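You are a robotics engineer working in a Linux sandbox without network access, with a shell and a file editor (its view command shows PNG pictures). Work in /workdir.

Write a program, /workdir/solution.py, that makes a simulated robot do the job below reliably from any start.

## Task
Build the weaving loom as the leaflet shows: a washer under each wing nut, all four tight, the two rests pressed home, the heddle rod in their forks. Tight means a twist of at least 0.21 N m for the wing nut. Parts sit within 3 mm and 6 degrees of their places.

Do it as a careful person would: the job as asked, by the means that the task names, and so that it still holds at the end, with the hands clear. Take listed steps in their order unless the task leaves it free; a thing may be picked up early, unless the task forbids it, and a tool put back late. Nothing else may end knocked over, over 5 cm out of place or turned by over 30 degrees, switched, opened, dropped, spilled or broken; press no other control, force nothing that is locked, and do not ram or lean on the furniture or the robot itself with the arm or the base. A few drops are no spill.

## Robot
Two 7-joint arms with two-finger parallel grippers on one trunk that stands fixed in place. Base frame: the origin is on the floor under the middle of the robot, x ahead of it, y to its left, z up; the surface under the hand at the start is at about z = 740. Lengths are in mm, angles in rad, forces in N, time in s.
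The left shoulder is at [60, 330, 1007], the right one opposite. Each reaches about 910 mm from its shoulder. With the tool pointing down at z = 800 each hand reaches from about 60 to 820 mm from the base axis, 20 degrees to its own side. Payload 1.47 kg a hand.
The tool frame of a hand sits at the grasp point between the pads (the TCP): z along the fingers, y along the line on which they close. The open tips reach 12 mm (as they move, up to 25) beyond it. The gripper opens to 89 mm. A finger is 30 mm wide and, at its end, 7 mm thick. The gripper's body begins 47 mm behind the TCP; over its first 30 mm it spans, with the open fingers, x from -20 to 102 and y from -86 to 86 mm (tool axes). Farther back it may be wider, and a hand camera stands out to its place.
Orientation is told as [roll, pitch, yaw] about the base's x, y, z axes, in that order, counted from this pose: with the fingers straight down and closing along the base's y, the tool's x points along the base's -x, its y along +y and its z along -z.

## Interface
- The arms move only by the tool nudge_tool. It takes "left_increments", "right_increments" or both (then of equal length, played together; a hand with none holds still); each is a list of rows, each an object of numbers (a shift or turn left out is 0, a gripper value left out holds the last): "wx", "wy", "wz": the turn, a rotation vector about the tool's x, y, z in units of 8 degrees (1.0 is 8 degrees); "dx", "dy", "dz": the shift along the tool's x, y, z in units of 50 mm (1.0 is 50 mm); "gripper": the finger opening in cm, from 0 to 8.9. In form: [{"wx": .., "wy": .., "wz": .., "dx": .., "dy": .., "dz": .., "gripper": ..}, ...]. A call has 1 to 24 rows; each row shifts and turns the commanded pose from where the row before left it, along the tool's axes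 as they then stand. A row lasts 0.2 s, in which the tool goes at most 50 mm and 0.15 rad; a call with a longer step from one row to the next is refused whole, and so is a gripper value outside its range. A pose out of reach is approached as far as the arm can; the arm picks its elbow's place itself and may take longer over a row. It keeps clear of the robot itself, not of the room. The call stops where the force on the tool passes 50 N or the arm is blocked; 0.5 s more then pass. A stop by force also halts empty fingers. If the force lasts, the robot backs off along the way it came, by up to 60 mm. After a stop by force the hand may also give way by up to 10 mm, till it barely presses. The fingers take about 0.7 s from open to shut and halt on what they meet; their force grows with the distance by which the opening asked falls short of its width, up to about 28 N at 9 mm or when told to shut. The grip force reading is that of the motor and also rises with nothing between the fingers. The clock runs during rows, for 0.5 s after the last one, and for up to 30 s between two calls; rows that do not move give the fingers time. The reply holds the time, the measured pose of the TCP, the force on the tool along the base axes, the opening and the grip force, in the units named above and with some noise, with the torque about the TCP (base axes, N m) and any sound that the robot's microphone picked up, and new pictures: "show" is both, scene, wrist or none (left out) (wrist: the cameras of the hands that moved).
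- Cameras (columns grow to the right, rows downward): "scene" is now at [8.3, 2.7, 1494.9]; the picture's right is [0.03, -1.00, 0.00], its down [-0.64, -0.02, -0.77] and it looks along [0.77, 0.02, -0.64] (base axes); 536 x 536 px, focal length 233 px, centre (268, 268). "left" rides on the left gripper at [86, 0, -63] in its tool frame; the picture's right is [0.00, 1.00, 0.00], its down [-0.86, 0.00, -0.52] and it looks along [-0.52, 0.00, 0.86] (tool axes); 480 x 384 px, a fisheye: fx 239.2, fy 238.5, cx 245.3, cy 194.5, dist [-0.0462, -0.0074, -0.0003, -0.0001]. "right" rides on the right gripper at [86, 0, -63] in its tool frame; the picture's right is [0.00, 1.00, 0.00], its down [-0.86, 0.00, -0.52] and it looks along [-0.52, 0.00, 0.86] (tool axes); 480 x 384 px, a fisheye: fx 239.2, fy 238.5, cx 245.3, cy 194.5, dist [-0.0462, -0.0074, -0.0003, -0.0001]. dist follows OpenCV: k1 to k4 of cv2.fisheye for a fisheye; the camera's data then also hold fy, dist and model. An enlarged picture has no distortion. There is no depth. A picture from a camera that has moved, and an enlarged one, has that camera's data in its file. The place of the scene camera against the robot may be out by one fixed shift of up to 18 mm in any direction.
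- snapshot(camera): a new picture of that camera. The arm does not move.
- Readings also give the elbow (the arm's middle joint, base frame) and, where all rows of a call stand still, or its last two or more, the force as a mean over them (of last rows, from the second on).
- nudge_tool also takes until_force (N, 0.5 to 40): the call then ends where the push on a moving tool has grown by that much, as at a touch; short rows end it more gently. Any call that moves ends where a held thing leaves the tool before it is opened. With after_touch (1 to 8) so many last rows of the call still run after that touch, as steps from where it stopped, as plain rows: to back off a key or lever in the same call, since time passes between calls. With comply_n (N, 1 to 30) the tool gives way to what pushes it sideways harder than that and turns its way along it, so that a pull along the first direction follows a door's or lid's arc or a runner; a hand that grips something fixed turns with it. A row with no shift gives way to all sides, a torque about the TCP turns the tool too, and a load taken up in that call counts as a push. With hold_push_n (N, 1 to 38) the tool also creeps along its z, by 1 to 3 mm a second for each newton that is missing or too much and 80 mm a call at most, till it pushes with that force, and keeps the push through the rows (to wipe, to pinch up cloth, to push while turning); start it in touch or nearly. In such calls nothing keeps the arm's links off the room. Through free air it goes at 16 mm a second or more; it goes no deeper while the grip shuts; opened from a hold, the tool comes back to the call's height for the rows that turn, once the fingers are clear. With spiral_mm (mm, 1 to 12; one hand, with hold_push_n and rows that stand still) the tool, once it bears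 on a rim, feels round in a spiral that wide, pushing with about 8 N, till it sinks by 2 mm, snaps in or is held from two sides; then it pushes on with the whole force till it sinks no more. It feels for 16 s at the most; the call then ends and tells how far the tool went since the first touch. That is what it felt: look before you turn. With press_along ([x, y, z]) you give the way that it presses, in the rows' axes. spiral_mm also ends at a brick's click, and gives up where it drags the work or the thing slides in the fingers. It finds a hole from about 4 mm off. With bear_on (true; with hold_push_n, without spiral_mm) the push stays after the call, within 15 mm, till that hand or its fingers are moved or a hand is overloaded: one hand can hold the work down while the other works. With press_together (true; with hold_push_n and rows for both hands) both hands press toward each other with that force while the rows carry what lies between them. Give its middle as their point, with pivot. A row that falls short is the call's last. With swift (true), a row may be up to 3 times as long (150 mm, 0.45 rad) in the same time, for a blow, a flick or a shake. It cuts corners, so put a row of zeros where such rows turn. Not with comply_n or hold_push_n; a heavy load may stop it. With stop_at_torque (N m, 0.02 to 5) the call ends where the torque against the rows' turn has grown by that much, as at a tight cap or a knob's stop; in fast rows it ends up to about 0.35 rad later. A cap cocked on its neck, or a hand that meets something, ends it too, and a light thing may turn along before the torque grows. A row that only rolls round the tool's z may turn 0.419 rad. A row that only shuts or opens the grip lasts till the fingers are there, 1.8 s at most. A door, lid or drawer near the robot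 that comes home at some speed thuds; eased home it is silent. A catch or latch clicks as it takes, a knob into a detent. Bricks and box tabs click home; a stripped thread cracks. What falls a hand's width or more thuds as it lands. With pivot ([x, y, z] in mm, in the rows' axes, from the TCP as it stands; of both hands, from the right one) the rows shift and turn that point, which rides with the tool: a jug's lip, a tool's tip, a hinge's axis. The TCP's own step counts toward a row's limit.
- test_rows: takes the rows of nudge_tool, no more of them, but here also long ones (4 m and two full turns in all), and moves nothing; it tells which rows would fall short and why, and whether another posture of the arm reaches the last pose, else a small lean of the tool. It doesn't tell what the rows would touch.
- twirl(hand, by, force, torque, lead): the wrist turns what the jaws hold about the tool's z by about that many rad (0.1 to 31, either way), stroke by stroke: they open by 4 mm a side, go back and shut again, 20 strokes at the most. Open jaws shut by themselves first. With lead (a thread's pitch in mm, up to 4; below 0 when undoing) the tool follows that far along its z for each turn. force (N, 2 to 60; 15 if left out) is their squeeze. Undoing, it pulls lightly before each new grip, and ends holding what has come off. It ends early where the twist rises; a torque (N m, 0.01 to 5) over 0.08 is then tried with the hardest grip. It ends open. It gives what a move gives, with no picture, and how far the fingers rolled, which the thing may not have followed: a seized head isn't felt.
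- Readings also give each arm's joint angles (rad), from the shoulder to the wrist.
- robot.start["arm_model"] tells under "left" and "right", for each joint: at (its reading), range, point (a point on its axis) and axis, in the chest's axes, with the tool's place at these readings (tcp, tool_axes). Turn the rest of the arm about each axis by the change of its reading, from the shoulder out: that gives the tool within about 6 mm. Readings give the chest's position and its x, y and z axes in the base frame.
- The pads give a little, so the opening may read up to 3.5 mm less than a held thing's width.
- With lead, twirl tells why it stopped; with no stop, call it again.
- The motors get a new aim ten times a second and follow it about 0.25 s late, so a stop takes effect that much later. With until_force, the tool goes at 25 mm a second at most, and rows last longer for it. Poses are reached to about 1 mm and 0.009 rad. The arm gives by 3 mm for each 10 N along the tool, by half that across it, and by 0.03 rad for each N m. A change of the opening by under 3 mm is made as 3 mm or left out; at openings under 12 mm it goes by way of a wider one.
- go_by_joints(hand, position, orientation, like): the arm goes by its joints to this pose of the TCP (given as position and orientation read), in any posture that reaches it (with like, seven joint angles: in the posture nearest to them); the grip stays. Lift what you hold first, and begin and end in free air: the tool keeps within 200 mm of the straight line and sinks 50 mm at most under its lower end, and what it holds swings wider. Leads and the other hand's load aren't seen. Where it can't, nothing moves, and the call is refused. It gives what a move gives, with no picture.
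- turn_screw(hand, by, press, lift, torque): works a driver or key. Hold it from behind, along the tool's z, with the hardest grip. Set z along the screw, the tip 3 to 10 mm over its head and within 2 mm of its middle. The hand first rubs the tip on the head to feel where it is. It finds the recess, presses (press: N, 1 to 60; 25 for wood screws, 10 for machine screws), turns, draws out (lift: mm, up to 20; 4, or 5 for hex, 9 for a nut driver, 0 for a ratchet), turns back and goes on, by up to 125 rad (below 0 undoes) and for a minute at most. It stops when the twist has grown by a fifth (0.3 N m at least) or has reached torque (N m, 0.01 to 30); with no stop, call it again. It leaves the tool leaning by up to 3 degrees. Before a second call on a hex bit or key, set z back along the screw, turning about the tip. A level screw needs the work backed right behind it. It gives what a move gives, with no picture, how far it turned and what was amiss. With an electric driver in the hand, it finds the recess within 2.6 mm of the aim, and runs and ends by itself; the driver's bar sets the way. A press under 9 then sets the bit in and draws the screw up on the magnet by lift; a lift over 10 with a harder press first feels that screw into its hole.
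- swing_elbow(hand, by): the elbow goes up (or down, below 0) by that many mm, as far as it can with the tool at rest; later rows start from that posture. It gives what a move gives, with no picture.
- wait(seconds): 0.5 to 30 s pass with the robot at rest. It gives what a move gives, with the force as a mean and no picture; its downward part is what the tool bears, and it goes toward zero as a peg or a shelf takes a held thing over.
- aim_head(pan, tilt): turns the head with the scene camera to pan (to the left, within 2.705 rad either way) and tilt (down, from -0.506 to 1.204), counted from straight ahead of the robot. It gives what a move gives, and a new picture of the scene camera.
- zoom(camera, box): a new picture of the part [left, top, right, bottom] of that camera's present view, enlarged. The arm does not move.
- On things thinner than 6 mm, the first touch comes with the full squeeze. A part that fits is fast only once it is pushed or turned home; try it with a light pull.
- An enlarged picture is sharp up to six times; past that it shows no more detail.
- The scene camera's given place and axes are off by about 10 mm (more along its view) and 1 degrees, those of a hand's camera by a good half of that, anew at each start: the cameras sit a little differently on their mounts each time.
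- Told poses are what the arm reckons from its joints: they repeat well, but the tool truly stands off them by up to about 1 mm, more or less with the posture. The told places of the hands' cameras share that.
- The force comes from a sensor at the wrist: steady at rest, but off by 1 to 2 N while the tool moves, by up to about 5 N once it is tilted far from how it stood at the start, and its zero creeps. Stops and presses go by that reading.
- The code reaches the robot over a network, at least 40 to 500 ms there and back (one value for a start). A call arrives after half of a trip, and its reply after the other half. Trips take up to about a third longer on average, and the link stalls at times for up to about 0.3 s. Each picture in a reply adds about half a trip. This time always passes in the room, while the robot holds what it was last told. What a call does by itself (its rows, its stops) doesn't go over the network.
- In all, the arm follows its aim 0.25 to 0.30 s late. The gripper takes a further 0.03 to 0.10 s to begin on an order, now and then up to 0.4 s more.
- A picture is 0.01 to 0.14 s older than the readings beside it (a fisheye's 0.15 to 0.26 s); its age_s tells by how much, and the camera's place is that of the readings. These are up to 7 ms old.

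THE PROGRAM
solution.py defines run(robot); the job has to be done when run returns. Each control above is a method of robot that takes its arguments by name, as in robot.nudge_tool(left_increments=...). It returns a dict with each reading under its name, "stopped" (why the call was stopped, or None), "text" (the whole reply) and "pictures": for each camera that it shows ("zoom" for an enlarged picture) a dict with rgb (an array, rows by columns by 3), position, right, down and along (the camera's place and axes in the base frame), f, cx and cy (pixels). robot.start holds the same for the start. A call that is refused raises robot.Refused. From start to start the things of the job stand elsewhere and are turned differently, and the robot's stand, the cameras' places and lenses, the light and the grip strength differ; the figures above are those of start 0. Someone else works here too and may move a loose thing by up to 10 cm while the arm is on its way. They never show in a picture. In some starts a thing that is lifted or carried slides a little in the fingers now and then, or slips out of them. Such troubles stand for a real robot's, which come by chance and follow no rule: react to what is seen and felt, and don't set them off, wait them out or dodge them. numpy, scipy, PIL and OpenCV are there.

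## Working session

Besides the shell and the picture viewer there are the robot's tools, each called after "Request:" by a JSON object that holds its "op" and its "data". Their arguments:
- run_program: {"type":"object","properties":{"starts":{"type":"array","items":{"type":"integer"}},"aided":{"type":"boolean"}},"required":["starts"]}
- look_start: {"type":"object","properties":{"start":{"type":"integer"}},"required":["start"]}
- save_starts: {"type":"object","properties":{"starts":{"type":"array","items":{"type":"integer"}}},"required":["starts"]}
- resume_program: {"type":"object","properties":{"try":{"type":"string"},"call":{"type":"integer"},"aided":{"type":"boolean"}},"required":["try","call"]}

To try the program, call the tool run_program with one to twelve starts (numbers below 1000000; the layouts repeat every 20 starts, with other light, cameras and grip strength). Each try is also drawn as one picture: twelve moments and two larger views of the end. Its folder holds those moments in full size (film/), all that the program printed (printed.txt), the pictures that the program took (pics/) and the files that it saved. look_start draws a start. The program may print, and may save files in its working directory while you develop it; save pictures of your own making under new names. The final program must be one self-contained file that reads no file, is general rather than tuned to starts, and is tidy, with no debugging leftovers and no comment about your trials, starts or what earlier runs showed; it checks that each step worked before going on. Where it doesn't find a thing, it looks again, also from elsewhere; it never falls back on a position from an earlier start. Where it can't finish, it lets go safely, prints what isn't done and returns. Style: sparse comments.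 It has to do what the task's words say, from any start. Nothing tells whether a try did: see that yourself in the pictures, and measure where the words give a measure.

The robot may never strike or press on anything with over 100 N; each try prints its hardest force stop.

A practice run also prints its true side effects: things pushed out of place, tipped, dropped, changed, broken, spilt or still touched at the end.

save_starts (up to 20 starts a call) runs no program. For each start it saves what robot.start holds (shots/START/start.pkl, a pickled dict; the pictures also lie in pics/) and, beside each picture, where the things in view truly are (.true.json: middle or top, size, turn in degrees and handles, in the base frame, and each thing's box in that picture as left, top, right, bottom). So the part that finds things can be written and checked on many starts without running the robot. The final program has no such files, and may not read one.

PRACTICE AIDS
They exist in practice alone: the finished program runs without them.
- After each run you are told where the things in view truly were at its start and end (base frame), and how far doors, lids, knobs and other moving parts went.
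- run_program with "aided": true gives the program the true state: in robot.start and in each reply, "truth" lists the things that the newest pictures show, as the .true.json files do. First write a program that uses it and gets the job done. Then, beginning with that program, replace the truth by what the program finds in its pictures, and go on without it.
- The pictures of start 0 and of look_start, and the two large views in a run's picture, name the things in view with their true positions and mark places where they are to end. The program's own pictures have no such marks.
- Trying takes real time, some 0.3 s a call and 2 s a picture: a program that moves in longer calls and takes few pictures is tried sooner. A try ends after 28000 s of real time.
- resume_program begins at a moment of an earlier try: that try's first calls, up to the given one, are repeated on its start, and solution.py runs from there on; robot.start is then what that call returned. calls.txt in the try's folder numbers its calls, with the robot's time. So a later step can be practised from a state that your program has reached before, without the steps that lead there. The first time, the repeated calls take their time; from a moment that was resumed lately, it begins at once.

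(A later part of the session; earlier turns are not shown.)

```bash
cd /workdir; cat parts.py | sed -n 28,120p; sed -n 1,45p hand.py
```

```text
    half, tip = opening / 2, tip_depth(opening)
    boxes = [((-21, 38), (-48, 48), (-75, -47)), ((-38, 38), (-48, 48), (-150, -75)),
             ((-20, 20), (-46 - 0.45 * opening, 46 + 0.45 * opening), (-80, -42)),
             ((70, 104), (-17, 17), (-88, -47)), ((20, 86), (-8, 8), (-110, -62))]
    for s in (1, -1):
        for x, y, z in ((16, (half, half + 7), (tip - 39, tip)), (8, (half + 7, half + 14), (tip - 39, tip - 8)),
                        (16, (half, half + 24), (-50, tip - 38))):
            boxes.append(((-x, x), tuple(sorted(s * np.array(y))), z))
    return np.array(boxes, float)


BOARD = Shape([box((-180, 180), (-440, 440), (-9, 0))], tint=lambda c: -warm(c))
RIM = np.array([p for z in (0, -5) for s in (1, -1) for p in
                [(x, 440 * s, z) for x in range(-180, 181, 4)] + [(180 * s, y, z) for y in range(-440, 441, 4)]], float)
STRIP_Y = -245.0
HOLDER_HOLES = np.array([(x + s, -385.0, 14) for x in (-105, 5) for s in (-12, 12)])
FIXTURES = Shape([box((x - 26, x + 26), (-399, -371), (0, 14)) for x in (-105, 5)]
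                 + [box((-145, 85), (STRIP_Y - 4.75, STRIP_Y + 4.75), (0, 8))],
                 [(ring(3.6, z, x, y), UP) for x, y, z in HOLDER_HOLES], warm)

STUD_X, HOLE_X, PEG_X = 118.0, 92.0, 12.0
RAIL_H, BEAM_H, REST_H, STUD_TOP, WASHER_H = 20.0, 16.0, 38.0, 48.0, 1.6
ALONG_X = frame(turn([0, np.pi / 2, 0]))
WING = np.array([(5.2, 0.9), (12.1, 5.2), (15.9, 12.2), (14.5, 17.4), (9.9, 16.9), (5.0, 7.5)])
PRONG = np.array([(5.5, 22), (20, 22), (20, 38), (10, 38), (5.5, 33)])
NUT_TIP = 12.2

STUD = Shape([lathe([(3, RAIL_H - STUD_TOP), (3, -1), (2, 0)], n=20)], only=lambda P, outline: outline)
RAIL = Shape([box((-140, 140), (-16, 16), (0, RAIL_H))] + [STUD.V + [x, 0, STUD_TOP] for x in (-STUD_X, STUD_X)],
             [(ring(3.1, RAIL_H - 0.9, x), UP) for x in (-PEG_X, PEG_X)], warm)
BEAM = Shape([box((-110, 110), (-15, 15), (0, BEAM_H)), box((-55, 55), (-5.5, 5.5), (BEAM_H, 24))],
             [(ring(3.5, BEAM_H, x), UP) for x in (-HOLE_X, HOLE_X)], warm,
             lambda P, outline: (P[:, 2] < BEAM_H + 0.1) & ((np.abs(P[:, 0]) > 60) | (np.abs(P[:, 1]) > 10)))
WASHER = Shape([lathe([(9.03, 0), (9.03, WASHER_H)], n=24)], [(ring(3.33, WASHER_H, n=24), UP)])
NUT = Shape([lathe([(7.2, 0), (6.05, 8)], n=28), prism(WING, 1.25), prism(WING * [-1, 1], 1.25)],
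            [(ring(4.2, 0, n=24), -UP)], tint=warm)
REST = Shape([box((-20, 20), (-8, 8), (0, 23)), prism(PRONG, 8), prism(PRONG * [-1, 1], 8)]
             + [lathe([(2.2, -12), (2.9, -11), (2.9, 0)], x, n=16) for x in (-PEG_X, PEG_X)], tint=warm,
             only=lambda P, outline: outline | (np.abs(P[:, 2] - 22.5) > 0.6) | (np.abs(P[:, 0]) < 5.5))
ROD = Shape([apply(ALONG_X, lathe([(r - 0.8, -h), (r, 0.8 - h), (r, h - 0.8), (r - 0.8, h)], n=24))
             for r, h in ((11, 82), (5, 107))], tint=warm)


def ramp(x, low, high):
    return np.clip((x - low) / (high - low), 0, 1)


def brass(h):
    return ramp(h[..., 1] - h[..., 0], 0.2, 0.42)


def light_wood(h):
    return ramp(h.sum(-1), 0.45, 0.65) * ramp(h[..., 1] - h[..., 0], 0, 0.06) * (1 - brass(h))


def dark_wood(h):
    return ramp(h[..., 0], 0.21, 0.32) * ramp(h[..., 0] - h[..., 1], -0.07, -0.01)


class Kind:
    def __init__(self, name, shape, colour, count, spacing):
        self.name, self.shape, self.colour, self.count = name, shape, colour, count
        self.points = shape.surface(spacing)
        self.size = np.ptp(shape.V, axis=0)
        self.middle = shape.V.min(0) + self.size / 2
        self.radius = np.linalg.norm(shape.V - self.middle, axis=1).max()


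rail = Kind('rail', RAIL, light_wood, 2, 4.5)
beam = Kind('beam', BEAM, dark_wood, 2, 4.5)
rod = Kind('heddle rod', ROD, dark_wood, 1, 4.0)
washer = Kind('washer', WASHER, None, 4, 2.5)
nut = Kind('wing nut', NUT, brass, 4, 2.0)
rest = Kind('rest', REST, light_wood, 2, 3.0)
holders = Kind('holders', FIXTURES, light_wood, 1, 3.0)


class Thing:
    def __init__(self, kind, T, built=False):
        self.kind, self.T, self.built = kind, T, built
        self.studied = self.snug = self.fast = False
        self.slot = self.offset = None

    @property
    def middle(self):
        return apply(self.T, self.kind.middle)

    @property
    def points(self):
        return apply(self.T, self.kind.points)

    def gap(self, P):
        return self.kind.shape.gap(apply(inv(self.T), np.reshape(P, (-1, 3))))
from bench import *
from itertools import chain

DOWN = np.diag([-1.0, 1.0, -1.0])
LIKED = np.array([0.3, 0.4, 0.0, 1.3, 0.0, 0.9, 0.0])
SEEDS = [LIKED, LIKED + [0, 0, 0, 0.8, 1.5, 0, -2.2], LIKED + [0, 0, 0, 0.8, -1.5, 0, 2.2]]
SWING_Z = BOARD_Z + 90


def pointing(yaw, pitch=0.0):
    """Tool axes: at yaw 0 the camera is on the far side; pitch leans the hand back from its camera."""
    return rz(yaw + np.pi) @ DOWN @ turn([0, pitch, 0])


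def lifted(T, height):
    return shifted(T, height * UP)


class Arm:
    def __init__(self, model, chest):
        self.at, self.range = np.array(model['at']), np.array(model['range'])
        self.point, self.axis = np.array(model['point']) + chest, unit(model['axis'])
        self.tool = frame(Rot.from_matrix(np.transpose(model['tool_axes'])).as_matrix(), np.add(model['tcp'], chest))
        self.shoulder = self.point[0]
        self.wrist = apply(inv(self.tool), self.point[5])
        self.span = 648.9
        self.solved = {}

    def forward(self, q):
        T, points, axes = np.eye(4), [], []
        for R, p, a in zip(turn(self.axis * (q - self.at)[:, None]), self.point, self.axis):
            points.append(T[:3, :3] @ p + T[:3, 3]), axes.append(T[:3, :3] @ a)
            T = T @ frame(R, p - R @ p)
        return T @ self.tool, np.array(points), np.array(axes)

    def balls(self, q):
        """Centres and radii of balls that hold the forearm and the wrist."""
        T, points, axes = self.forward(q)
        wrist, hinge, z = points[5], axes[5], T[:3, 2]
        back = axes[4] * np.sign(axes[4] @ (points[3] - wrist))
        top = T[:3, 3] + z * self.wrist[2]
        centres = [wrist - 15 * hinge, wrist + 55 * hinge, wrist + 90 * back + 45 * hinge, wrist + 180 * back + 15 * hinge,
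                   wrist + 260 * back, top, top + 60 * z, top + 120 * z]
        return np.array(centres), np.array([48, 48, 55, 55, 55, 48, 45, 45.0])
```

```bash
cd /workdir; cat see.py bench.py
```

```text
from parts import *
from functools import lru_cache
from numpy.lib.stride_tricks import sliding_window_view

CELLS = 20


def grid(xs, ys, z):
    x, y = np.meshgrid(xs, ys, indexing='ij')
    return np.stack([x, y, np.full(x.shape, z)], -1)


def silhouette(shape, uv, size):
    """The area that the shape covers, from the pixels of its corners."""
    mask, first = np.zeros(size[::-1], np.uint8), 0
    uv = np.int32(np.clip(uv, -4000, 4000) * 16)
    for part in shape.parts:
        cv2.fillConvexPoly(mask, cv2.convexHull(uv[first:first + len(part)]), 1, shift=4)
        first += len(part)
    return mask


def covered(view, items, uv, grow=1):
    """Which of these pixels show one of the (shape, pose) items."""
    mask = np.zeros(view.size[::-1], np.uint8)
    for shape, T in items:
        corners = apply(T, shape.V)
        if apply(inv(view.T), corners)[:, 2].min() > 5:
            mask |= silhouette(shape, view.project(corners), view.size)
    return sample(cv2.dilate(mask, np.ones((2 * grow + 1,) * 2, np.uint8)), uv) > 0


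def evidence(view, kind, P, known):
    """For each point: 1 where the view shows the kind's colour, -1 where it shows another, 0 where it cannot tell."""
    uv = view.project(P)
    level = 2 * kind.colour(view.hues(uv)) - 1
    alike = covered(view, [(t.kind.shape, t.T) for t in known if t.kind.colour is kind.colour], uv, 2)
    behind = covered(view, [(t.kind.shape, t.T) for t in known] + view.hidden_by[:1], uv)
    return np.float32(np.where(behind, np.maximum(level, 0), level) * (view.inside(uv) & ~alike))


def top_view(views, P, level):
    """A map over the points, each taken from the view that has it nearest and most in the middle."""
    out, best = np.full(P.shape[:2], -1, np.float32), np.zeros(P.shape[:2])
    for view in views:
        uv = view.project(P)
        worth = view.inside(uv) * (1.3 - np.abs(2 * uv / view.size - 1).max(-1)) / ((P - view.T[:3, 3]) ** 2).sum(-1) ** 2
        use = worth > best
        use[use] = ~covered(view, view.hidden_by[:1], uv[use]) if use.any() else False
        if use.any():
            out[use], best[use] = level(view, P[use]), worth[use]
    return out


def best_bar(level, P, length, width, yaws, rim=8.0):
    """Score, place and yaw of the rectangle that stands out most on the map."""
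    cell = P[1, 0, 0] - P[0, 0, 0]
    n = int(np.hypot(length, width) / 2 + rim) // int(cell) + 1
    spread = grid(*[np.arange(-n, n + 1) * cell] * 2, 0)
    found = []
    for yaw in yaws:
        outside = (np.abs(spread @ rz(yaw))[..., :2] - [length / 2, width / 2]).max(-1)
        inner, outer = outside < 0, (outside > 3) & (outside < 3 + rim)
        score = cv2.filter2D(level, -1, np.float32(inner / inner.sum() - 0.4 * outer / outer.sum()), borderType=cv2.BORDER_REPLICATE)
        found.append((score.max() / 1.4, P[np.unravel_index(score.argmax(), score.shape)], yaw))
    return max(found, key=lambda f: f[0])


@lru_cache(None)
def templates(kind):
    """The kind's silhouettes in all its turns, as a camera 200 mm away sees them."""
    i = np.arange(220) + 0.5
    tilt, around = np.arccos(1 - 2 * i / len(i)), np.pi * (1 + 5 ** 0.5) * i
    turns = np.concatenate([Rot.from_euler('ZYZ', np.stack([around, tilt, np.full(len(i), roll)], 1)).as_matrix()
                            for roll in np.arange(14) * np.pi / 14])
    masks = []
    for R in turns:
        corners = (kind.shape.V - kind.middle) @ R.T
        uv = corners[:, :2] * 200 / (200 + corners[:, 2:]) * CELLS / kind.radius + CELLS
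        fine = silhouette(kind.shape, 2 * uv + 0.5, (4 * CELLS + 2,) * 2)
        masks.append(fine.reshape(2 * CELLS + 1, 2, -1, 2).sum((1, 3), dtype=np.uint8).ravel())
    return turns, np.array(masks)


def same_turn(A, B, within):
    return min(angle_of(A.T @ B), angle_of(A.T @ B @ rz(np.pi))) < within


def match(view, kind, middle, known, slack=8.0, keep=10):
    """The poses near that point whose silhouettes best cover the kind's colour."""
    along = unit(middle - view.T[:3, 3])
    right = unit(np.cross(view.T[:3, 1], along))
    axes = np.stack([right, np.cross(along, right), along], 1)
    cell = kind.radius / CELLS
    n = int(slack / cell) + 1
    spread = grid(*[np.arange(-CELLS - n, CELLS + n + 1) * cell] * 2, 0).transpose(1, 0, 2)
    patch = evidence(view, kind, middle + spread @ axes.T, known)
    windows = sliding_window_view(patch, (2 * CELLS + 1,) * 2).reshape((2 * n + 1) ** 2, -1).T
    turns, masks = templates(kind)
    scores = np.vstack([np.float32(chunk) @ windows for chunk in np.array_split(masks, 8)])
    poses = []
    for k in np.argsort(-scores.max(1))[:400]:
        R = axes @ turns[k]
        if not any(same_turn(R, T[:3, :3], 0.4) for T in poses):
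            row, column = divmod(scores[k].argmax(), 2 * n + 1)
            poses.append(frame(R, middle + axes @ [column - n, row - n, 0] * cell - R @ kind.middle))
            if len(poses) == keep:
                break
    return poses


def agreement(view, thing, known):
    """How well the thing's silhouette and the patch of its colour overlap, from 0 to 1."""
    kind, eye = thing.kind, view.T[:3, 3]
    across = unit(np.cross(view.T[:3, 1], thing.middle - eye))
    axes = np.stack([across, unit(np.cross(thing.middle - eye, across)), np.zeros(3)])
    P = thing.middle + grid(*[np.linspace(-1.15, 1.15, 70) * kind.radius] * 2, 0) @ axes
    level = evidence(view, kind, P, known)
    inside = covered(view, [(kind.shape, thing.T)], view.project(P), 0)
    near = cv2.dilate(np.uint8(inside), np.ones((13, 13), np.uint8)) > 0
    hit, empty, left = level[inside].clip(0).sum(), -level[inside].clip(None, 0).sum(), level[near & ~inside].clip(0).sum()
    return hit / (hit + empty + 0.5 * left + 0.1 * inside.sum() + 1e-6)


def ring_map(view, P):
    """How much a washer's two rims stand out around each point of the map."""
    cell = P[1, 0, 0] - P[0, 0, 0]
    uv = view.project(P)
    shade = np.log(sample(view.smooth, uv) + 15)
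    r = np.linalg.norm(grid(*[np.arange(-int(13 / cell), int(13 / cell) + 1) * cell] * 2, 0), axis=-1)

    def step(a, b):
        return cv2.filter2D(shade, -1, np.float32(a / a.sum() - b / b.sum()))

    outer, inner = step((r > 7) & (r < 8.6), (r > 9.6) & (r < 11.2)), step((r > 3.9) & (r < 5.5), r < 2.8)
    body = np.float32((r > 4.2) & (r < 8.2))
    mean = cv2.filter2D(shade, -1, body / body.sum())
    mottle = np.sqrt(np.maximum(cv2.filter2D(shade ** 2, -1, body / body.sum()) - mean ** 2, 0).sum(-1))
    return np.minimum(np.linalg.norm(outer, axis=-1), np.linalg.norm(inner, axis=-1)) / (mottle + 0.05) * view.inside(uv, 20)
from see import *


def levelled(thing):
    """Its pose, with the axes that are nearly level made so."""
    R = thing.T[:3, :3]
    for k in (0, 1):
        if abs(R[2, k]) < 0.045:
            R = turn(np.cross(R[:, k], unit(R[:, k] * [1, 1, 0]))) @ R
    return frame(R, thing.middle - R @ thing.kind.middle)


def nearer_way(T, like):
    return min((T, T @ HALF), key=lambda option: angle_of(option[:3, :3].T @ like[:3, :3]))


def bluer_than_table(view, P, table):
    uv = view.project(table)
    warmth = view.hues(uv)[view.inside(uv) & (sample(view.smooth, uv).mean(-1) > 40)].sum(-1)
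    return np.clip((np.percentile(warmth, 65) - 0.18 - view.hues(view.project(P)).sum(-1)) / 0.1, -1, 1)


class Bench:
    """The board and the things on the table, as they were last seen."""

    def __init__(self, views):
        P = grid(np.arange(250, 1000, 6.0), np.arange(-650, 800, 6.0), BOARD_Z)
        level = top_view(views, P, lambda view, Q: bluer_than_table(view, Q, P))
        score, place, yaw = best_bar(level, P, 360, 880, np.radians(np.arange(-12, 13, 2)), rim=120)
        if score < 0.2:
            raise Trouble('the board is not in sight')
        self.holders = Thing(holders, frame(rz(yaw), place), built=True)
        self.things = [self.holders]

    @property
    def board(self):
        return self.holders.T

    @property
    def wall(self):
        """Where the things that stand behind the board begin."""
        return self.board[0, 3] + 183

    def cast(self, views):
        """The board's hues in these views."""
        P = apply(self.board, grid(np.linspace(-160, 160, 30), np.linspace(-420, 420, 70), 0).reshape(-1, 3))
        hues = np.vstack([view.hues(view.project(P))[view.sees(P)] + view.cast for view in views])
        return np.median(hues[hues.sum(1) < np.percentile(hues.sum(1), 75)], 0)

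    def all(self, kind, built=None):
        return [t for t in self.things if t.kind is kind and built in (None, t.built)]

    def near(self, point, distance, skip=()):
        return [t for t in self.things if t not in skip and t.gap(point)[0] < distance]

    def ground(self, P, margin=0.0):
        on_board = (np.abs(apply(inv(self.board), P)[..., :2]) < [180 + margin, 440 + margin]).all(-1)
        return np.where(on_board, BOARD_Z, TABLE_Z)

    def height_over_support(self, thing, skip):
        P = thing.points
        height = (P[:, 2] - self.ground(P, -0.8)).min()
        in_hole = np.linalg.norm((P[:, None] - apply(self.board, HOLDER_HOLES))[..., :2], axis=2).min(1) < 5.5
        for other in self.near(thing.middle, thing.kind.radius, [thing, *skip]):
            Q = P[~in_hole] if other is self.holders else P
            if other.gap(Q).min() < 3:
                height = min([height] + [h for h in np.arange(-6, 3.1, 0.5) if other.gap(Q - h * UP).min() < -0.7][:1])
        return height

    def fit(self, views, thing, spread, reach, skip=(), axes=None, **how):
        """The thing's pose after a fit to the edges in these views, and the share of its edges that were met."""
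        others = self.near(thing.middle, thing.kind.radius + 50, [thing, *skip])
        views = [v.behind(others) for v in views if v.inside(v.project(thing.points[::20])).any()]
        centred = frame(axes, thing.middle)

        def moved(x):
            return centred @ nudged(np.eye(4), x) @ inv(centred) @ thing.T

        x, met = fit(lambda x: [(v, thing.kind.shape, moved(x)) for v in views], spread, reach, **how)
        return moved(x), met

    def held_pose(self, views, thing, pinched):
        """The pose of a thing between the fingers, where it may have slid or turned, and how sure that is."""
        axes, long = views[0].tool[:3, :3], thing.kind.radius > 60
        spread = [0.7, 0.7, 0.5, 1, 1, 1] if pinched else [2, 1, 2] + ([2, 4, 2] if long else [10, 12, 10])
        far, step = (9, 4) if long else (2.5, 2 if pinched else 4)
        starts = [(0, 0, 2, 0.6), (0, 0, 2, 0), (1.3, 0, 1, 0), (-1.3, 0, 1, 0), (0, 0, 2 * far, 0.6), (0, 0, 2 * far, 0)]
        starts += [(x * far, z * far / 2, far, 0) for x, z in ((1, 0), (-1, 0), (0, 1), (0, -1))]
        best = thing.T, 0.0
        for x, z, reach, tinted in starts:
            trial = Thing(thing.kind, shifted(thing.T, axes @ [x, 0, z]))
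            wide = np.array(spread) * (3 if reach > far else 1)
            trial.T = self.fit(views, trial, wide, reach, [thing], axes, step=step, rounds=8, tinted=tinted)[0]
            T, met = self.fit(views, trial, spread, 1.2, [thing], axes, tinted=0)
            best = (T, met) if met > best[1] + 0.05 else best
            if best[1] > 0.8:
                return best
        if thing.kind in (nut, rest) and not pinched:
            trial = self.best_pose(views, thing.kind, thing.middle, [thing], held=True)[0]
            T, met = self.fit(views, trial, spread, 1.2, [thing], axes, tinted=0)
            best = (nearer_way(T, thing.T), met) if met > best[1] + 0.05 else best
        overlap = agreement(views[0], Thing(thing.kind, best[0]), []) if thing.kind in (nut, rest) else 0
        return best[0], max(best[1], np.sqrt(best[1] * overlap))

    def close_pose(self, views, thing):
        """The pose of a bar or a washer that lies near where it was, and the share of its edges that were met."""
        flat = [0, 0, 0] if thing.kind is washer else [3, 3, 3] if thing.kind is not rod else [0, 0, 3]
        shifts = [np.zeros(3)] + [r * rz(k * np.pi / 3) @ X for r in (2.5, 5) for k in range(6) if thing.kind is washer]
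        best = thing.T, 0.0
        for shift in shifts:
            trial = Thing(thing.kind, shifted(thing.T, shift))
            trial.T = self.fit(views, trial, [5, 5, 1.5] + flat, 6 if thing.kind.radius > 60 else 2, [thing])[0]
            trial.T, met = self.fit(views, trial, [2, 2, 1.2] + flat, 1.5, [thing], tinted=0.6)
            afloat = trial.T, met - 0.15
            trial.T = levelled(trial)
            self.set_down(trial, views[0], 4, [thing])
            found = self.fit(views, trial, [2, 2, 0.7, 0.2, 0.2, flat[2]], 1.5, [thing], tinted=0.6)
            best = max(best, found, afloat, key=lambda f: f[1])
            if best[1] > 0.75:
                break
        return best

    def set_down(self, thing, view, limit, skip=()):
        """Slides the thing along the line of sight until it bears on what is under it."""
        sight = unit(thing.middle - view.T[:3, 3])
        height = self.height_over_support(thing, skip)
        if abs(height) < limit and sight[2] < -0.4:
            thing.T = frame(p=-sight * height / sight[2]) @ thing.T
            return 0.0
        return height

    def best_pose(self, views, kind, middle, skip=(), slack=8.0, guesses=(), held=False):
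        """The small part of that kind near the point, in whichever way it lies, and how sure that is."""
        known = self.near(middle, 90, skip)

        def score(thing, spread, reach, **how):
            thing.T, met = self.fit(views, thing, spread, reach, skip, **how)
            return met * np.mean([agreement(view, thing, known) for view in views])

        found = []
        for view in views:
            for T in match(view, kind, middle, known, slack):
                thing = Thing(kind, T)
                if not held:
                    self.set_down(thing, view, kind.radius, skip)
                found.append(thing)
        found += [Thing(kind, T) for T in guesses]
        found.sort(key=lambda thing: -score(thing, [3, 3, 3, 20, 20, 20], 0.09 * kind.radius, step=6, rounds=5))
        ranked = []
        turned_over = [Thing(kind, t.T @ frame(turn(np.pi * X), REST_H * UP)) for t in found[:2] if kind is rest and t.T[2, 2] < -0.9]
        for thing in found[:3] + turned_over:
            sure = score(thing, [4, 4, 4, 10, 10, 10], 1.2)
            if not held:
                thing.T = levelled(thing)
                off = self.set_down(thing, views[0], 5 if len(views) == 1 else 2, skip)
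                sure *= 0.7 if off else 1
            ranked.append((thing, sure))
        return max(ranked, key=lambda f: f[1])

    def search(self, views, kind, count, corner, extent):
        """Looks in that stretch of the table for so many more things of the kind, and adds those that it finds."""
        cell = 3.0 if kind.radius > 60 else 1.5
        height = {rail: 17, beam: 14, rod: 11}.get(kind, 7)
        P = grid(*(np.arange(c, c + e, cell) for c, e in zip(corner, extent)), BOARD_Z + height)
        finder = self.find_bars if kind.radius > 60 else self.find_washers if kind is washer else self.find_small
        found = []
        for thing in finder(views, kind, P) if count else ():
            if all(np.linalg.norm(t.middle - thing.middle) > 8 for t in self.all(kind)):
                self.things.append(thing)
                found.append(thing)
            if len(found) == count:
                break
        return found

    def colour_map(self, views, kind, P):
        return top_view(views, P, lambda view, P: evidence(view, kind, P, self.things))

    def find_bars(self, views, kind, P):
        level = self.colour_map(views, kind, P)
        length = 170 if kind is rod else kind.size[0]
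        for _ in range(5):
            score, place, yaw = best_bar(level, P, length, kind.size[1], np.radians(np.arange(0, 180, 4)))
            if score < 0.35:
                return
            thing = Thing(kind, frame(rz(yaw), [*place[:2], self.ground(place) - kind.shape.V[:, 2].min()]))
            thing.T, _ = self.fit(views, thing, [8, 8, 1, 0.5, 0.5, 5], 8, step=8)
            thing.T, met = self.fit(views, thing, [4, 4, 3, 3, 3, 2], 3, step=8)
            if met > 0.4:
                self.set_down(thing, self.views_of(views, thing.middle)[0], 6)
                yield thing
            level[thing.gap(P * [1, 1, 0] + thing.middle * UP).reshape(level.shape) < 6] = 0

    def views_of(self, views, point):
        """The best view of the point, and one from elsewhere if that is nearly as good."""
        def worth(view):
            rim = np.abs(2 * view.project(point) / view.size - 1).max() + 70 * view.scale(point) / view.size[0]
            return view.sees(point[None])[0] * view.scale(point) * min(1, 2 - rim) ** 4 * unit(view.T[:3, 3] - point)[2]

        best, *others = sorted(views, key=worth, reverse=True)
        return [best] + [v for v in others if worth(v) > 0.3 * worth(best) and np.linalg.norm(v.T[:3, 3] - best.T[:3, 3]) > 40][:1]

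    def find_small(self, views, kind, P):
        level = self.colour_map(views, kind, P).clip(0)
        disc = cv2.getStructuringElement(cv2.MORPH_ELLIPSE, (int(1.05 * kind.radius) | 1,) * 2).astype(np.float32)
        doubtful = []
        for _ in range(kind.count + 4):
            share = cv2.filter2D(level, -1, disc / disc.sum())
            if share.max() < 0.1:
                break
            place = P[np.unravel_index(share.argmax(), share.shape)]
            best = self.views_of(views, place)
            view = best[0]
            thing, sure = self.best_pose(best, kind, place, slack=0.4 * kind.radius)
            if sure < 0.35:
                raised = view.on_plane(view.project(place), place[2] + 0.8 * kind.radius)
                thing, sure = max((thing, sure), self.best_pose(best, kind, raised, slack=0.4 * kind.radius), key=lambda f: f[1])
            if sure > 0.35:
                level[covered(view, [(kind.shape, thing.T)], view.project(P), int(4 * view.scale(place)))] = 0
                yield thing
            else:
                level[np.linalg.norm(P - place, axis=-1) < 0.8 * kind.radius] = 0
                doubtful.append((sure, thing))
        for sure, thing in sorted(doubtful, key=lambda f: -f[0]):
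            if sure > 0.1:
                yield thing

    def find_washers(self, views, kind, P):
        peaks = []
        for view in views:
            corners = view.on_plane(box((0, view.size[0]), (0, view.size[1]), (0,))[:, :2], P[0, 0, 2])
            low, high = np.maximum(corners.min(0), P[0, 0]), np.minimum(corners.max(0), P[-1, -1])
            if (high - low)[:2].min() > 30:
                Q = grid(np.arange(low[0], high[0], 0.8), np.arange(low[1], high[1], 0.8), P[0, 0, 2])
                score = ring_map(view, Q)
                tops = (score == cv2.dilate(score, np.ones((15, 15), np.uint8))) & (score > 0.6)
                peaks += [(s, p, view) for s, p in zip(score[tops], Q[tops])]
        for _, place, view in sorted(peaks, key=lambda f: -f[0])[:30]:
            thing = Thing(kind, frame(self.board[:3, :3], place))
            self.set_down(thing, view, 20)
            if all(np.linalg.norm((t.middle - thing.middle)[:2]) > 9 for t in self.all(washer)):
                thing.T, met = self.fit([view], thing, [3, 3, 0.3, 0, 0, 0], 2, step=2)
                if met > 0.6:
                    yield thing
```

```bash
cd /workdir; cat plan.py
```

```text
from hand import *
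from collections import Counter, namedtuple
from itertools import islice, product

PAD_HALF, PAD_INSET, INSIDE_EDGE = 14.5, 1.4, 3.0
Carry = namedtuple('Carry', 'cost thing hand grip tool opening grasp goal release')


def both(*values):
    return (0.0,) + tuple(s * v for v in values for s in (1, -1))


def either_way(T):
    return [(0.0, T), (0.0, T @ HALF)]


def frames(R, places):
    T = np.tile(frame(R), (len(places), 1, 1))
    T[:, :3, 3] = places
    return T


def distance(boxes, P):
    """The least distance, along an axis, of these points from these boxes."""
    return min([np.maximum(b[:, 0] - P, P - b[:, 1]).max(1).min() for b in boxes]) if len(P) else np.inf


class Grip:
    """A way to hold a kind: the pads close along axis on an anchor, which lies one of these margins inside them."""

    def __init__(self, axis, width, anchors, margins, pitches=(0.0,), rolls=(0.0,), floor=1.5, cost=0.0, slack=14, aside=None):
        self.axis, self.width, self.floor, self.slack = axis, width, floor, slack
        self.anchors = np.array(anchors, float)
        self.turns = [(turn([0, p, 0]), turn([r, 0, 0]), cost + 1.6 * abs(p) + 8 * abs(r)) for p, r in product(pitches, rolls)]
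        seats = np.array([(x, m) for m in margins for x in aside or both(7.0, PAD_HALF - m)])
        self.seats = np.c_[seats[:, 0], np.zeros(len(seats)), tip_depth(width) - PAD_INSET - seats[:, 1]]
        self.seat_costs = 2 * (1 - seats[:, 1] / margins[0]) ** 2 + 0.6 * (seats[:, 0] / 12) ** 4
        tips = np.vstack([p[p[:, 2] > 0] for p in finger_parts(width)[:2]])
        tips = tips[np.abs(tips[:, 1]) > width / 2 + 3]
        body = np.vstack([box(*b) for b in hand_boxes(width + slack)[:4]])
        self.lows = np.vstack([tips, body])
        self.heights = np.r_[np.full(len(tips), floor), np.full(len(body), 5.0)]

    def poses(self, T):
        """Costs, tool poses, and those poses square to the thing, as it sits once the pads have closed."""
        anchors = apply(T, self.anchors)[:, None]
        costs = (np.linalg.norm(self.anchors - self.anchors[0], axis=1)[:, None] / 40 + self.seat_costs).ravel()
        for sign, (pitch, roll, cost) in product((1, -1), self.turns):
            y = sign * T[:3, :3] @ self.axis
            z = unit(y[2] * y - UP)
            square = np.stack([np.cross(y, z), y, z], 1) @ pitch
            if abs(y[2]) < 0.7 and abs((square @ roll)[2, 1]) < 0.6:
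                yield (costs + cost,) + tuple(frames(R, (anchors - self.seats @ R.T).reshape(-1, 3)) for R in (square @ roll, square))


def bar_grip(width, height, margins):
    return Grip(Y, width, [(x, 0, height) for x in both(25, 50, 70)], margins, both(0.15, 0.3, 0.45), both(0.1, 0.2, 0.3))


LEANS = both(0.15, 0.3, 0.45, 0.6, 0.75, 0.9, 1.05, 1.17)
NUT_WINGS = Grip(Y, 2.5, [(0, 0, 14.5)], [3.8])
NUT_ENDS = Grip(UP, nut.size[2], [nut.middle], [5, 3.5, 2.5], both(0.2), both(0.15, 0.3, 0.45), floor=0.3)
OVER_EDGE = Grip(Y, 16, [(0, 0, 0.8)], [3.0], aside=(21.6, -21.6), slack=16)
GRIPS = {
    rail: [bar_grip(32, 10, [5.5, 3, 1])],
    beam: [bar_grip(30, 8, [4.5, 2, 0.5])],
    rod: [bar_grip(22, 0, [6.5, 4.5, 3])],
    washer: [Grip(Y, 18.06, [(0, 0, 0.8)], [3.0, 2.3], both(0.12, 0.25, 0.38, 0.5)), OVER_EDGE],
    nut: [Grip(X, 31.8, [(0, 0, NUT_TIP)], [4, 3, 2.5, 2.1, 1.7], LEANS, both(0.1, 0.2), floor=-0.2, slack=9)],
    rest: [Grip(X, 40, [(0, 0, z) for z in (24, 16, 31)], [7, 5, 4, 3], LEANS, both(0.15), floor=0.8),
           Grip(Y, 16, [(0, 0, 17)], [7, 4], LEANS, cost=0.3),
           Grip(UP, 50, [(0, 0, 13)], [5, 3], both(0.2), cost=3.0)],
}
LYING = {nut: turn([np.radians(116), 0, 0]), rest: turn([np.pi / 2, 0, 0])}


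class Planner:
    def __init__(self, bench, hands):
        self.bench, self.hands = bench, hands
        self.failed = []

    def clear_of_room(self, grip, tools):
        clear = (tools[:, 2, 2] < -0.22) & ((tools[:, 2, :3] @ grip.lows.T - grip.heights).min(1) + tools[:, 2, 3] >= TABLE_Z)
        P = grip.lows @ tools[clear, :3, :3].transpose(0, 2, 1) + tools[clear, None, :3, 3]
        clear[clear] = ((P[..., 2] - self.bench.ground(P, 1.5) >= grip.heights) & (P[..., 0] < self.bench.wall)).all(1)
        return clear

    def crowding(self, grip, tool, own, others):
        """A cost for how little room the hand has there, and the opening that suits it; None if it has no room."""
        back = inv(tool)
        own, others = apply(back, own), apply(back, others)
        others = others[(np.abs(others - [35, 0, -50]) < [80, 90, 110]).all(1)]
        for slack, cost in ((grip.slack, 0.0), (8, 0.3), (5.5, 1.0)):
            boxes = hand_boxes(grip.width + slack)
            fingers = boxes[[5, 6, 8, 9]]
            fingers[0, 1, 0], fingers[2, 1, 1] = grip.width / 2, -grip.width / 2
            fingers[[0, 2], 2, 1] = tip_depth(grip.width)
            near = min(distance(fingers, others), distance(boxes[[0, 1, 2, 3, 4, 7, 10]], np.vstack([own, others])) - 3)
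            if near > (3.0 if slack > 6 else 0.8):
                return cost + 0.3 * max(3 - near, 0), grip.width + slack
        return None

    def strain(self, hand, tool, load=None):
        """A cost for how hard the pose is on the arm; None if it is out of reach or the arm would touch something."""
        cramped = tool[0, 3] < 315 and tool[2, 2] < -0.85
        q = hand.arm.posture(tool, -40 * cramped) if hand.arm.slack(tool) > 7 else None
        if q is None:
            return None
        centres, radii = hand.arm.balls(q)
        centres += tool[:3, 3] - hand.arm.forward(q)[0][:3, 3]
        room = min((centres[:, 2] - radii - self.bench.ground(centres, 40)).min(), (self.bench.wall - centres[:, 0] - radii).min())
        low = centres[:, 2] - radii < SWING_Z
        if low.any():
            room = min([room] + [(t.gap(centres[low]) - radii[low]).min() for t in self.bench.things if t is not load]
                       + [(600 - np.abs(centres[low, 1] - self.bench.board[1, 3]) - radii[low]).min()])
        if room < 12:
            return None
        tried = sum(h is hand and angle_of(T[:3, :3].T @ tool[:3, :3]) < 0.2 and np.linalg.norm((T - tool)[:3, 3]) < 15 for h, T in self.failed)
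        return (max(25 - hand.arm.slack(tool), 0) / 25 + max(abs(q[6]) - 2.4, 0) + max(30 - room, 0) / 30
                + 0.05 * np.abs(q - LIKED).sum() + 1.2 * tried + cramped)

    def surroundings(self, thing, place):
        rim = apply(self.bench.board, RIM) if self.bench.ground(place) < BOARD_Z else np.zeros((1, 3))
        return np.vstack([t.points for t in self.bench.near(place, 260, [thing])] + [rim])

    def carries(self, thing, T, goals, grips, hands=None, limit=np.inf):
        """The cheapest way to take the thing at T and bring it to one of the (cost, pose) goals with one grip."""
        picks = []
        for grip in grips if goals else ():
            for costs, tools, squares in grip.poses(T):
                picks += [(costs[k], grip, tools[k], squares[k]) for k in np.flatnonzero(self.clear_of_room(grip, tools))]
        points = thing.kind.points[::3]
        others = self.surroundings(thing, T[:3, 3])
        goal_costs, poses = np.array([g[0] for g in goals]), np.array([g[1] for g in goals])
        around, best = {}, None
        for cost, grip, tool, square in sorted(picks, key=lambda p: p[0]):
            if cost + goal_costs.min() >= limit - 0.5:
                break
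            ends = poses @ inv(T) @ square
            end_costs = goal_costs + 0.5 * np.arccos(np.clip(-ends[:, 2, 2], -1, 1))
            ks = np.flatnonzero(self.clear_of_room(grip, ends) & (cost + end_costs < limit))
            room = self.crowding(grip, tool, apply(T, points), others) if len(ks) else None
            for hand in (hands or self.hands) if room else ():
                near = ks[hand.arm.slack(ends[ks]) > 7]
                strain = self.strain(hand, tool) if len(near) else None
                if strain is None:
                    continue
                there = inv(hand.aim) @ tool
                so_far = cost + room[0] + strain + 0.5 * (angle_of(there[:3, :3]) > 0.3 or np.linalg.norm(there[:3, 3]) > 120)
                for k in near[np.argsort(end_costs[near])]:
                    if so_far + end_costs[k] >= limit - 0.2:
                        break
                    strain = self.strain(hand, ends[k], thing)
                    if strain is not None and so_far + end_costs[k] + strain < limit:
                        if k not in around:
                            around[k] = self.surroundings(thing, poses[k][:3, 3])
                        release = self.crowding(grip, ends[k], apply(poses[k], points), around[k])
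                        total = so_far + end_costs[k] + strain + release[0] if release else np.inf
                        if total < limit:
                            best, limit = Carry(total, thing, hand, grip, tool, room[1], inv(square) @ T, poses[k], release[1]), total
        return best

    def laid(self, kind, R, place):
        """The pose with these axes that has the middle over the place and the lowest point on the ground."""
        T = frame(R, np.r_[place[:2], 0] - R @ kind.middle)
        return lifted(T, self.bench.ground(place) - apply(T, kind.shape.V)[:, 2].min())

    def free_places(self, count, thing=None):
        """Bare places on the table before the board, the handiest first."""
        long = thing is not None and thing.kind.radius > 60
        places = apply(self.bench.board, grid([-235, -275, -315, -355], np.arange(-400, 401, 50.0), 0).reshape(-1, 3))
        reach = np.linspace(-1, 1, 15)[:, None] * Y * (thing.kind.radius if long else 30)
        others = [t for t in self.bench.things if t is not thing or not long]
        handy = [440, thing.middle[1] if long else 0]
        free = []
        for p in sorted(places, key=lambda p: np.linalg.norm(p[:2] - handy)):
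            if (len(free) < count and p[0] > 310 and all(np.linalg.norm(p - other) > 70 for other in free)
                    and min(t.gap(p + reach).min() for t in others) > (45 if long else 60)):
                free.append(p)
        return free

    def resting_poses(self, thing, count):
        """Poses on bare places in which the thing lies steadily."""
        if thing.kind is washer:
            places = [apply(self.bench.board, [x, STRIP_Y, 8]) for x in np.arange(-120, 61, 30.0)]
            return [frame(self.bench.board[:3, :3], p) for p in places
                    if np.linalg.norm(thing.middle - p) > 20 and all(t.gap(p)[0] > 18 for t in self.bench.all(washer) if t is not thing)]
        if thing.kind in LYING:
            turns = [rz(a) @ LYING[thing.kind] for a in np.arange(8) * np.pi / 4]
        else:
            turns = [rz(np.pi / 2)]
        return [self.laid(thing.kind, R, p) for p in self.free_places(count, thing) for R in turns]

    def resting_goals(self, thing):
        return [goal for T in self.resting_poses(thing, 3) for goal in either_way(T)]

    def level_goals(self):
        """Poses on a bare place in which a wing nut lies on its side."""
        return [(0.0, self.laid(nut, rz(yaw) @ turn([s * np.pi / 2, 0, 0]), p)) for p in self.free_places(2)
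                for yaw in np.arange(8) * np.pi / 4 for s in (1, -1)]

    def upright_goals(self):
        """Poses on a bare place from which a wing nut that is let go comes to stand on its foot."""
        return [(2 * tilt ** 2, self.laid(nut, rz(yaw) @ turn([tilt, 0, 0]), p)) for p in self.free_places(5)
                for yaw in np.arange(12) * np.pi / 6 for tilt in both(0.3, 0.45, 0.56, 0.65, 0.72)]

    def cheapest(self, things, goals_of, grips, limit=np.inf):
        best = None
        for thing in things:
            best = self.carries(thing, thing.T, goals_of(thing), grips, limit=best.cost if best else limit) or best
        return best

    def first_carry(self, things, goals, grips):
        """A carry of one of the things to a goal, else to a place from which one is possible; and whether it is the former."""
        def stops(thing):
            found = []
            for T in self.resting_poses(thing, 3):
                onward = self.carries(thing, T, goals, grips, limit=7) if len(found) < 12 else None
                found += [(onward.cost + 1.5, T @ way) for way in (np.eye(4), HALF)] if onward else []
            return found

        direct = self.cheapest(things, lambda thing: goals, grips, 9)
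        if direct and direct.cost < 5.5:
            return direct, True
        stop = self.cheapest(things, stops, GRIPS[things[0].kind], direct.cost if direct else 14)
        return (stop, False) if stop else (direct, True)

    def has_room(self, thing, T):
        """Whether the hand could come straight down around the thing at T."""
        grip, own, others = GRIPS[thing.kind][0], apply(T, thing.kind.points[::3]), self.surroundings(thing, T[:3, 3])
        return any(self.crowding(grip, tool, own, others) for _, tools, _ in islice(grip.poses(T), 1)
                   for tool in tools[self.clear_of_room(grip, tools)])

    def slides(self, thing):
        """Cost, direction and length of the slides that would bring the thing into the open."""
        points, others = thing.points[::3], self.bench.near(thing.middle, 110, [thing])
        on_table = self.bench.ground(thing.middle) < BOARD_Z

        def outside(P):
            return (np.abs(apply(inv(self.bench.board), P)[:, :2]) - [180, 440]).max(1)

        def gap(P):
            return min([t.gap(P).min() for t in others] + [outside(P).min() if on_table else 25, 25])

        for yaw, length in product(np.arange(16) * np.pi / 8, (20, 40, 60)):
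            d = rz(yaw) @ X
            gaps, after = [gap(points + s * d) for s in np.linspace(0, length, 7)], points + length * d
            settled = outside(after).min() > 20 or not on_table and outside(after).max() < -5
            if min(gaps) > min(gaps[0], 1) - 1.5 and after[:, 0].max() < self.bench.wall - 40 and settled:
                ends = (self.laid(thing.kind, rz(a) @ thing.T[:3, :3], thing.middle + length * d) for a in both(0.5))
                yield length / (80 if on_table else 40) + d[0] * length / 60 - gaps[-1] / 10 - 1.5 * sum(self.has_room(thing, T) for T in ends), d, length

    def slides_to_edge(self, thing):
        """The same for a washer that lies flat, toward where it overhangs the edge of what it lies on."""
        others = [t for t in self.bench.things if t is not thing]
        under = next((t for t in others if t.gap(thing.middle - 2.5 * UP)[0] < 0), self.bench.holders)

        def solid(P):
            return (self.bench.ground(P) > P[:, 2]) | np.any([t.gap(P) < 0 for t in others], 0)

        def free(start, d, first, last, half):
            lane = grid(np.arange(first, last, 4.0), np.linspace(-half, half, 9), 2).reshape(-1, 3)
            return not solid(start + lane @ heading(d).T).any()

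        ways = [under.T[:3, :3] @ rz(k * np.pi / 4) @ X for k in range(8)]
        for e, first in [(X, 0)] + list(product(ways, (25, 60, 110, 180))):
            start = thing.middle + first * e
            for d in ways[::2] if free(thing.middle, e, 8, first + 12 * (first > 0), 8) else ():
                edge = solid(start - 2.5 * UP + np.arange(0, 380, 0.25)[:, None] * d).argmin() / 4
                slack = max(hand.arm.slack(frame(pointing(0), start + (edge + 22) * d + 50 * UP)) for hand in self.hands)
                if edge and slack > 10 and free(start, d, 8, edge, 8) and free(start, d, edge - 5, edge + 40, 30):
                    length = edge - INSIDE_EDGE if edge < 30 else min(edge - 15, 150)
                    yield ((first + edge) / 100 + 1, e, first) if first else (edge / 100, d, length)

    def push(self, things):
        """The best stroke by which the shut fingers push a thing: its cost, thing, hand, first touch, direction and length."""
        flat, boxes, sole, best = things[0].kind is washer, hand_boxes(0), box((-16, 16), (-7, 7), (0,)), None
        slides = [(*slide, thing) for thing in things for slide in (self.slides_to_edge if flat else self.slides)(thing)]
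        for (cost, d, length, thing), quarter, aside in product(sorted(slides, key=lambda s: s[0]), range(flat, 4, 1 + flat), both(5, 10)):
            cost += abs(aside) / (20, 10)[quarter % 2 == 0] + 0.3 * (quarter % 2 == 0)
            if best and cost > best[0] - 0.3:
                continue
            R, points = pointing(np.arctan2(d[1], d[0]) + quarter * np.pi / 2), thing.points[::1 if flat else 3]
            line = thing.middle + aside * np.cross(UP, d) + np.arange(-70, length + 1, 2.0)[:, None] * d
            floor = max(self.bench.ground((line[15:, None] + sole @ R.T).reshape(-1, 3), 2).max(), flat * points[:, 2].min())
            tools = frames(R, line * [1, 1, 0] + (floor + (0 if flat else 0.8) + tip_depth(0)) * UP)
            gaps = np.array([distance(boxes, apply(inv(T), points)) for T in tools[:36]])
            k = (gaps < 0).argmax()
            if k < 3:
                continue
            others, touch = self.surroundings(thing, thing.middle + length / 2 * d), shifted(tools[k - 1], gaps[k - 1] * d)
            stroke = [shifted(touch, s * d) for s in np.linspace(-5, length, int(length / 8) + 2)]
            if min(distance(boxes, apply(inv(T), others[others[:, 2] > floor + 0.5])) for T in stroke) < 2:
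                continue
            for hand in self.hands:
                strains = [self.strain(hand, T) for T in (stroke[0], stroke[-1])]
                if None not in strains and (best is None or cost + max(strains) < best[0]):
                    best = cost + max(strains), thing, hand, touch, d, length
        return best
```

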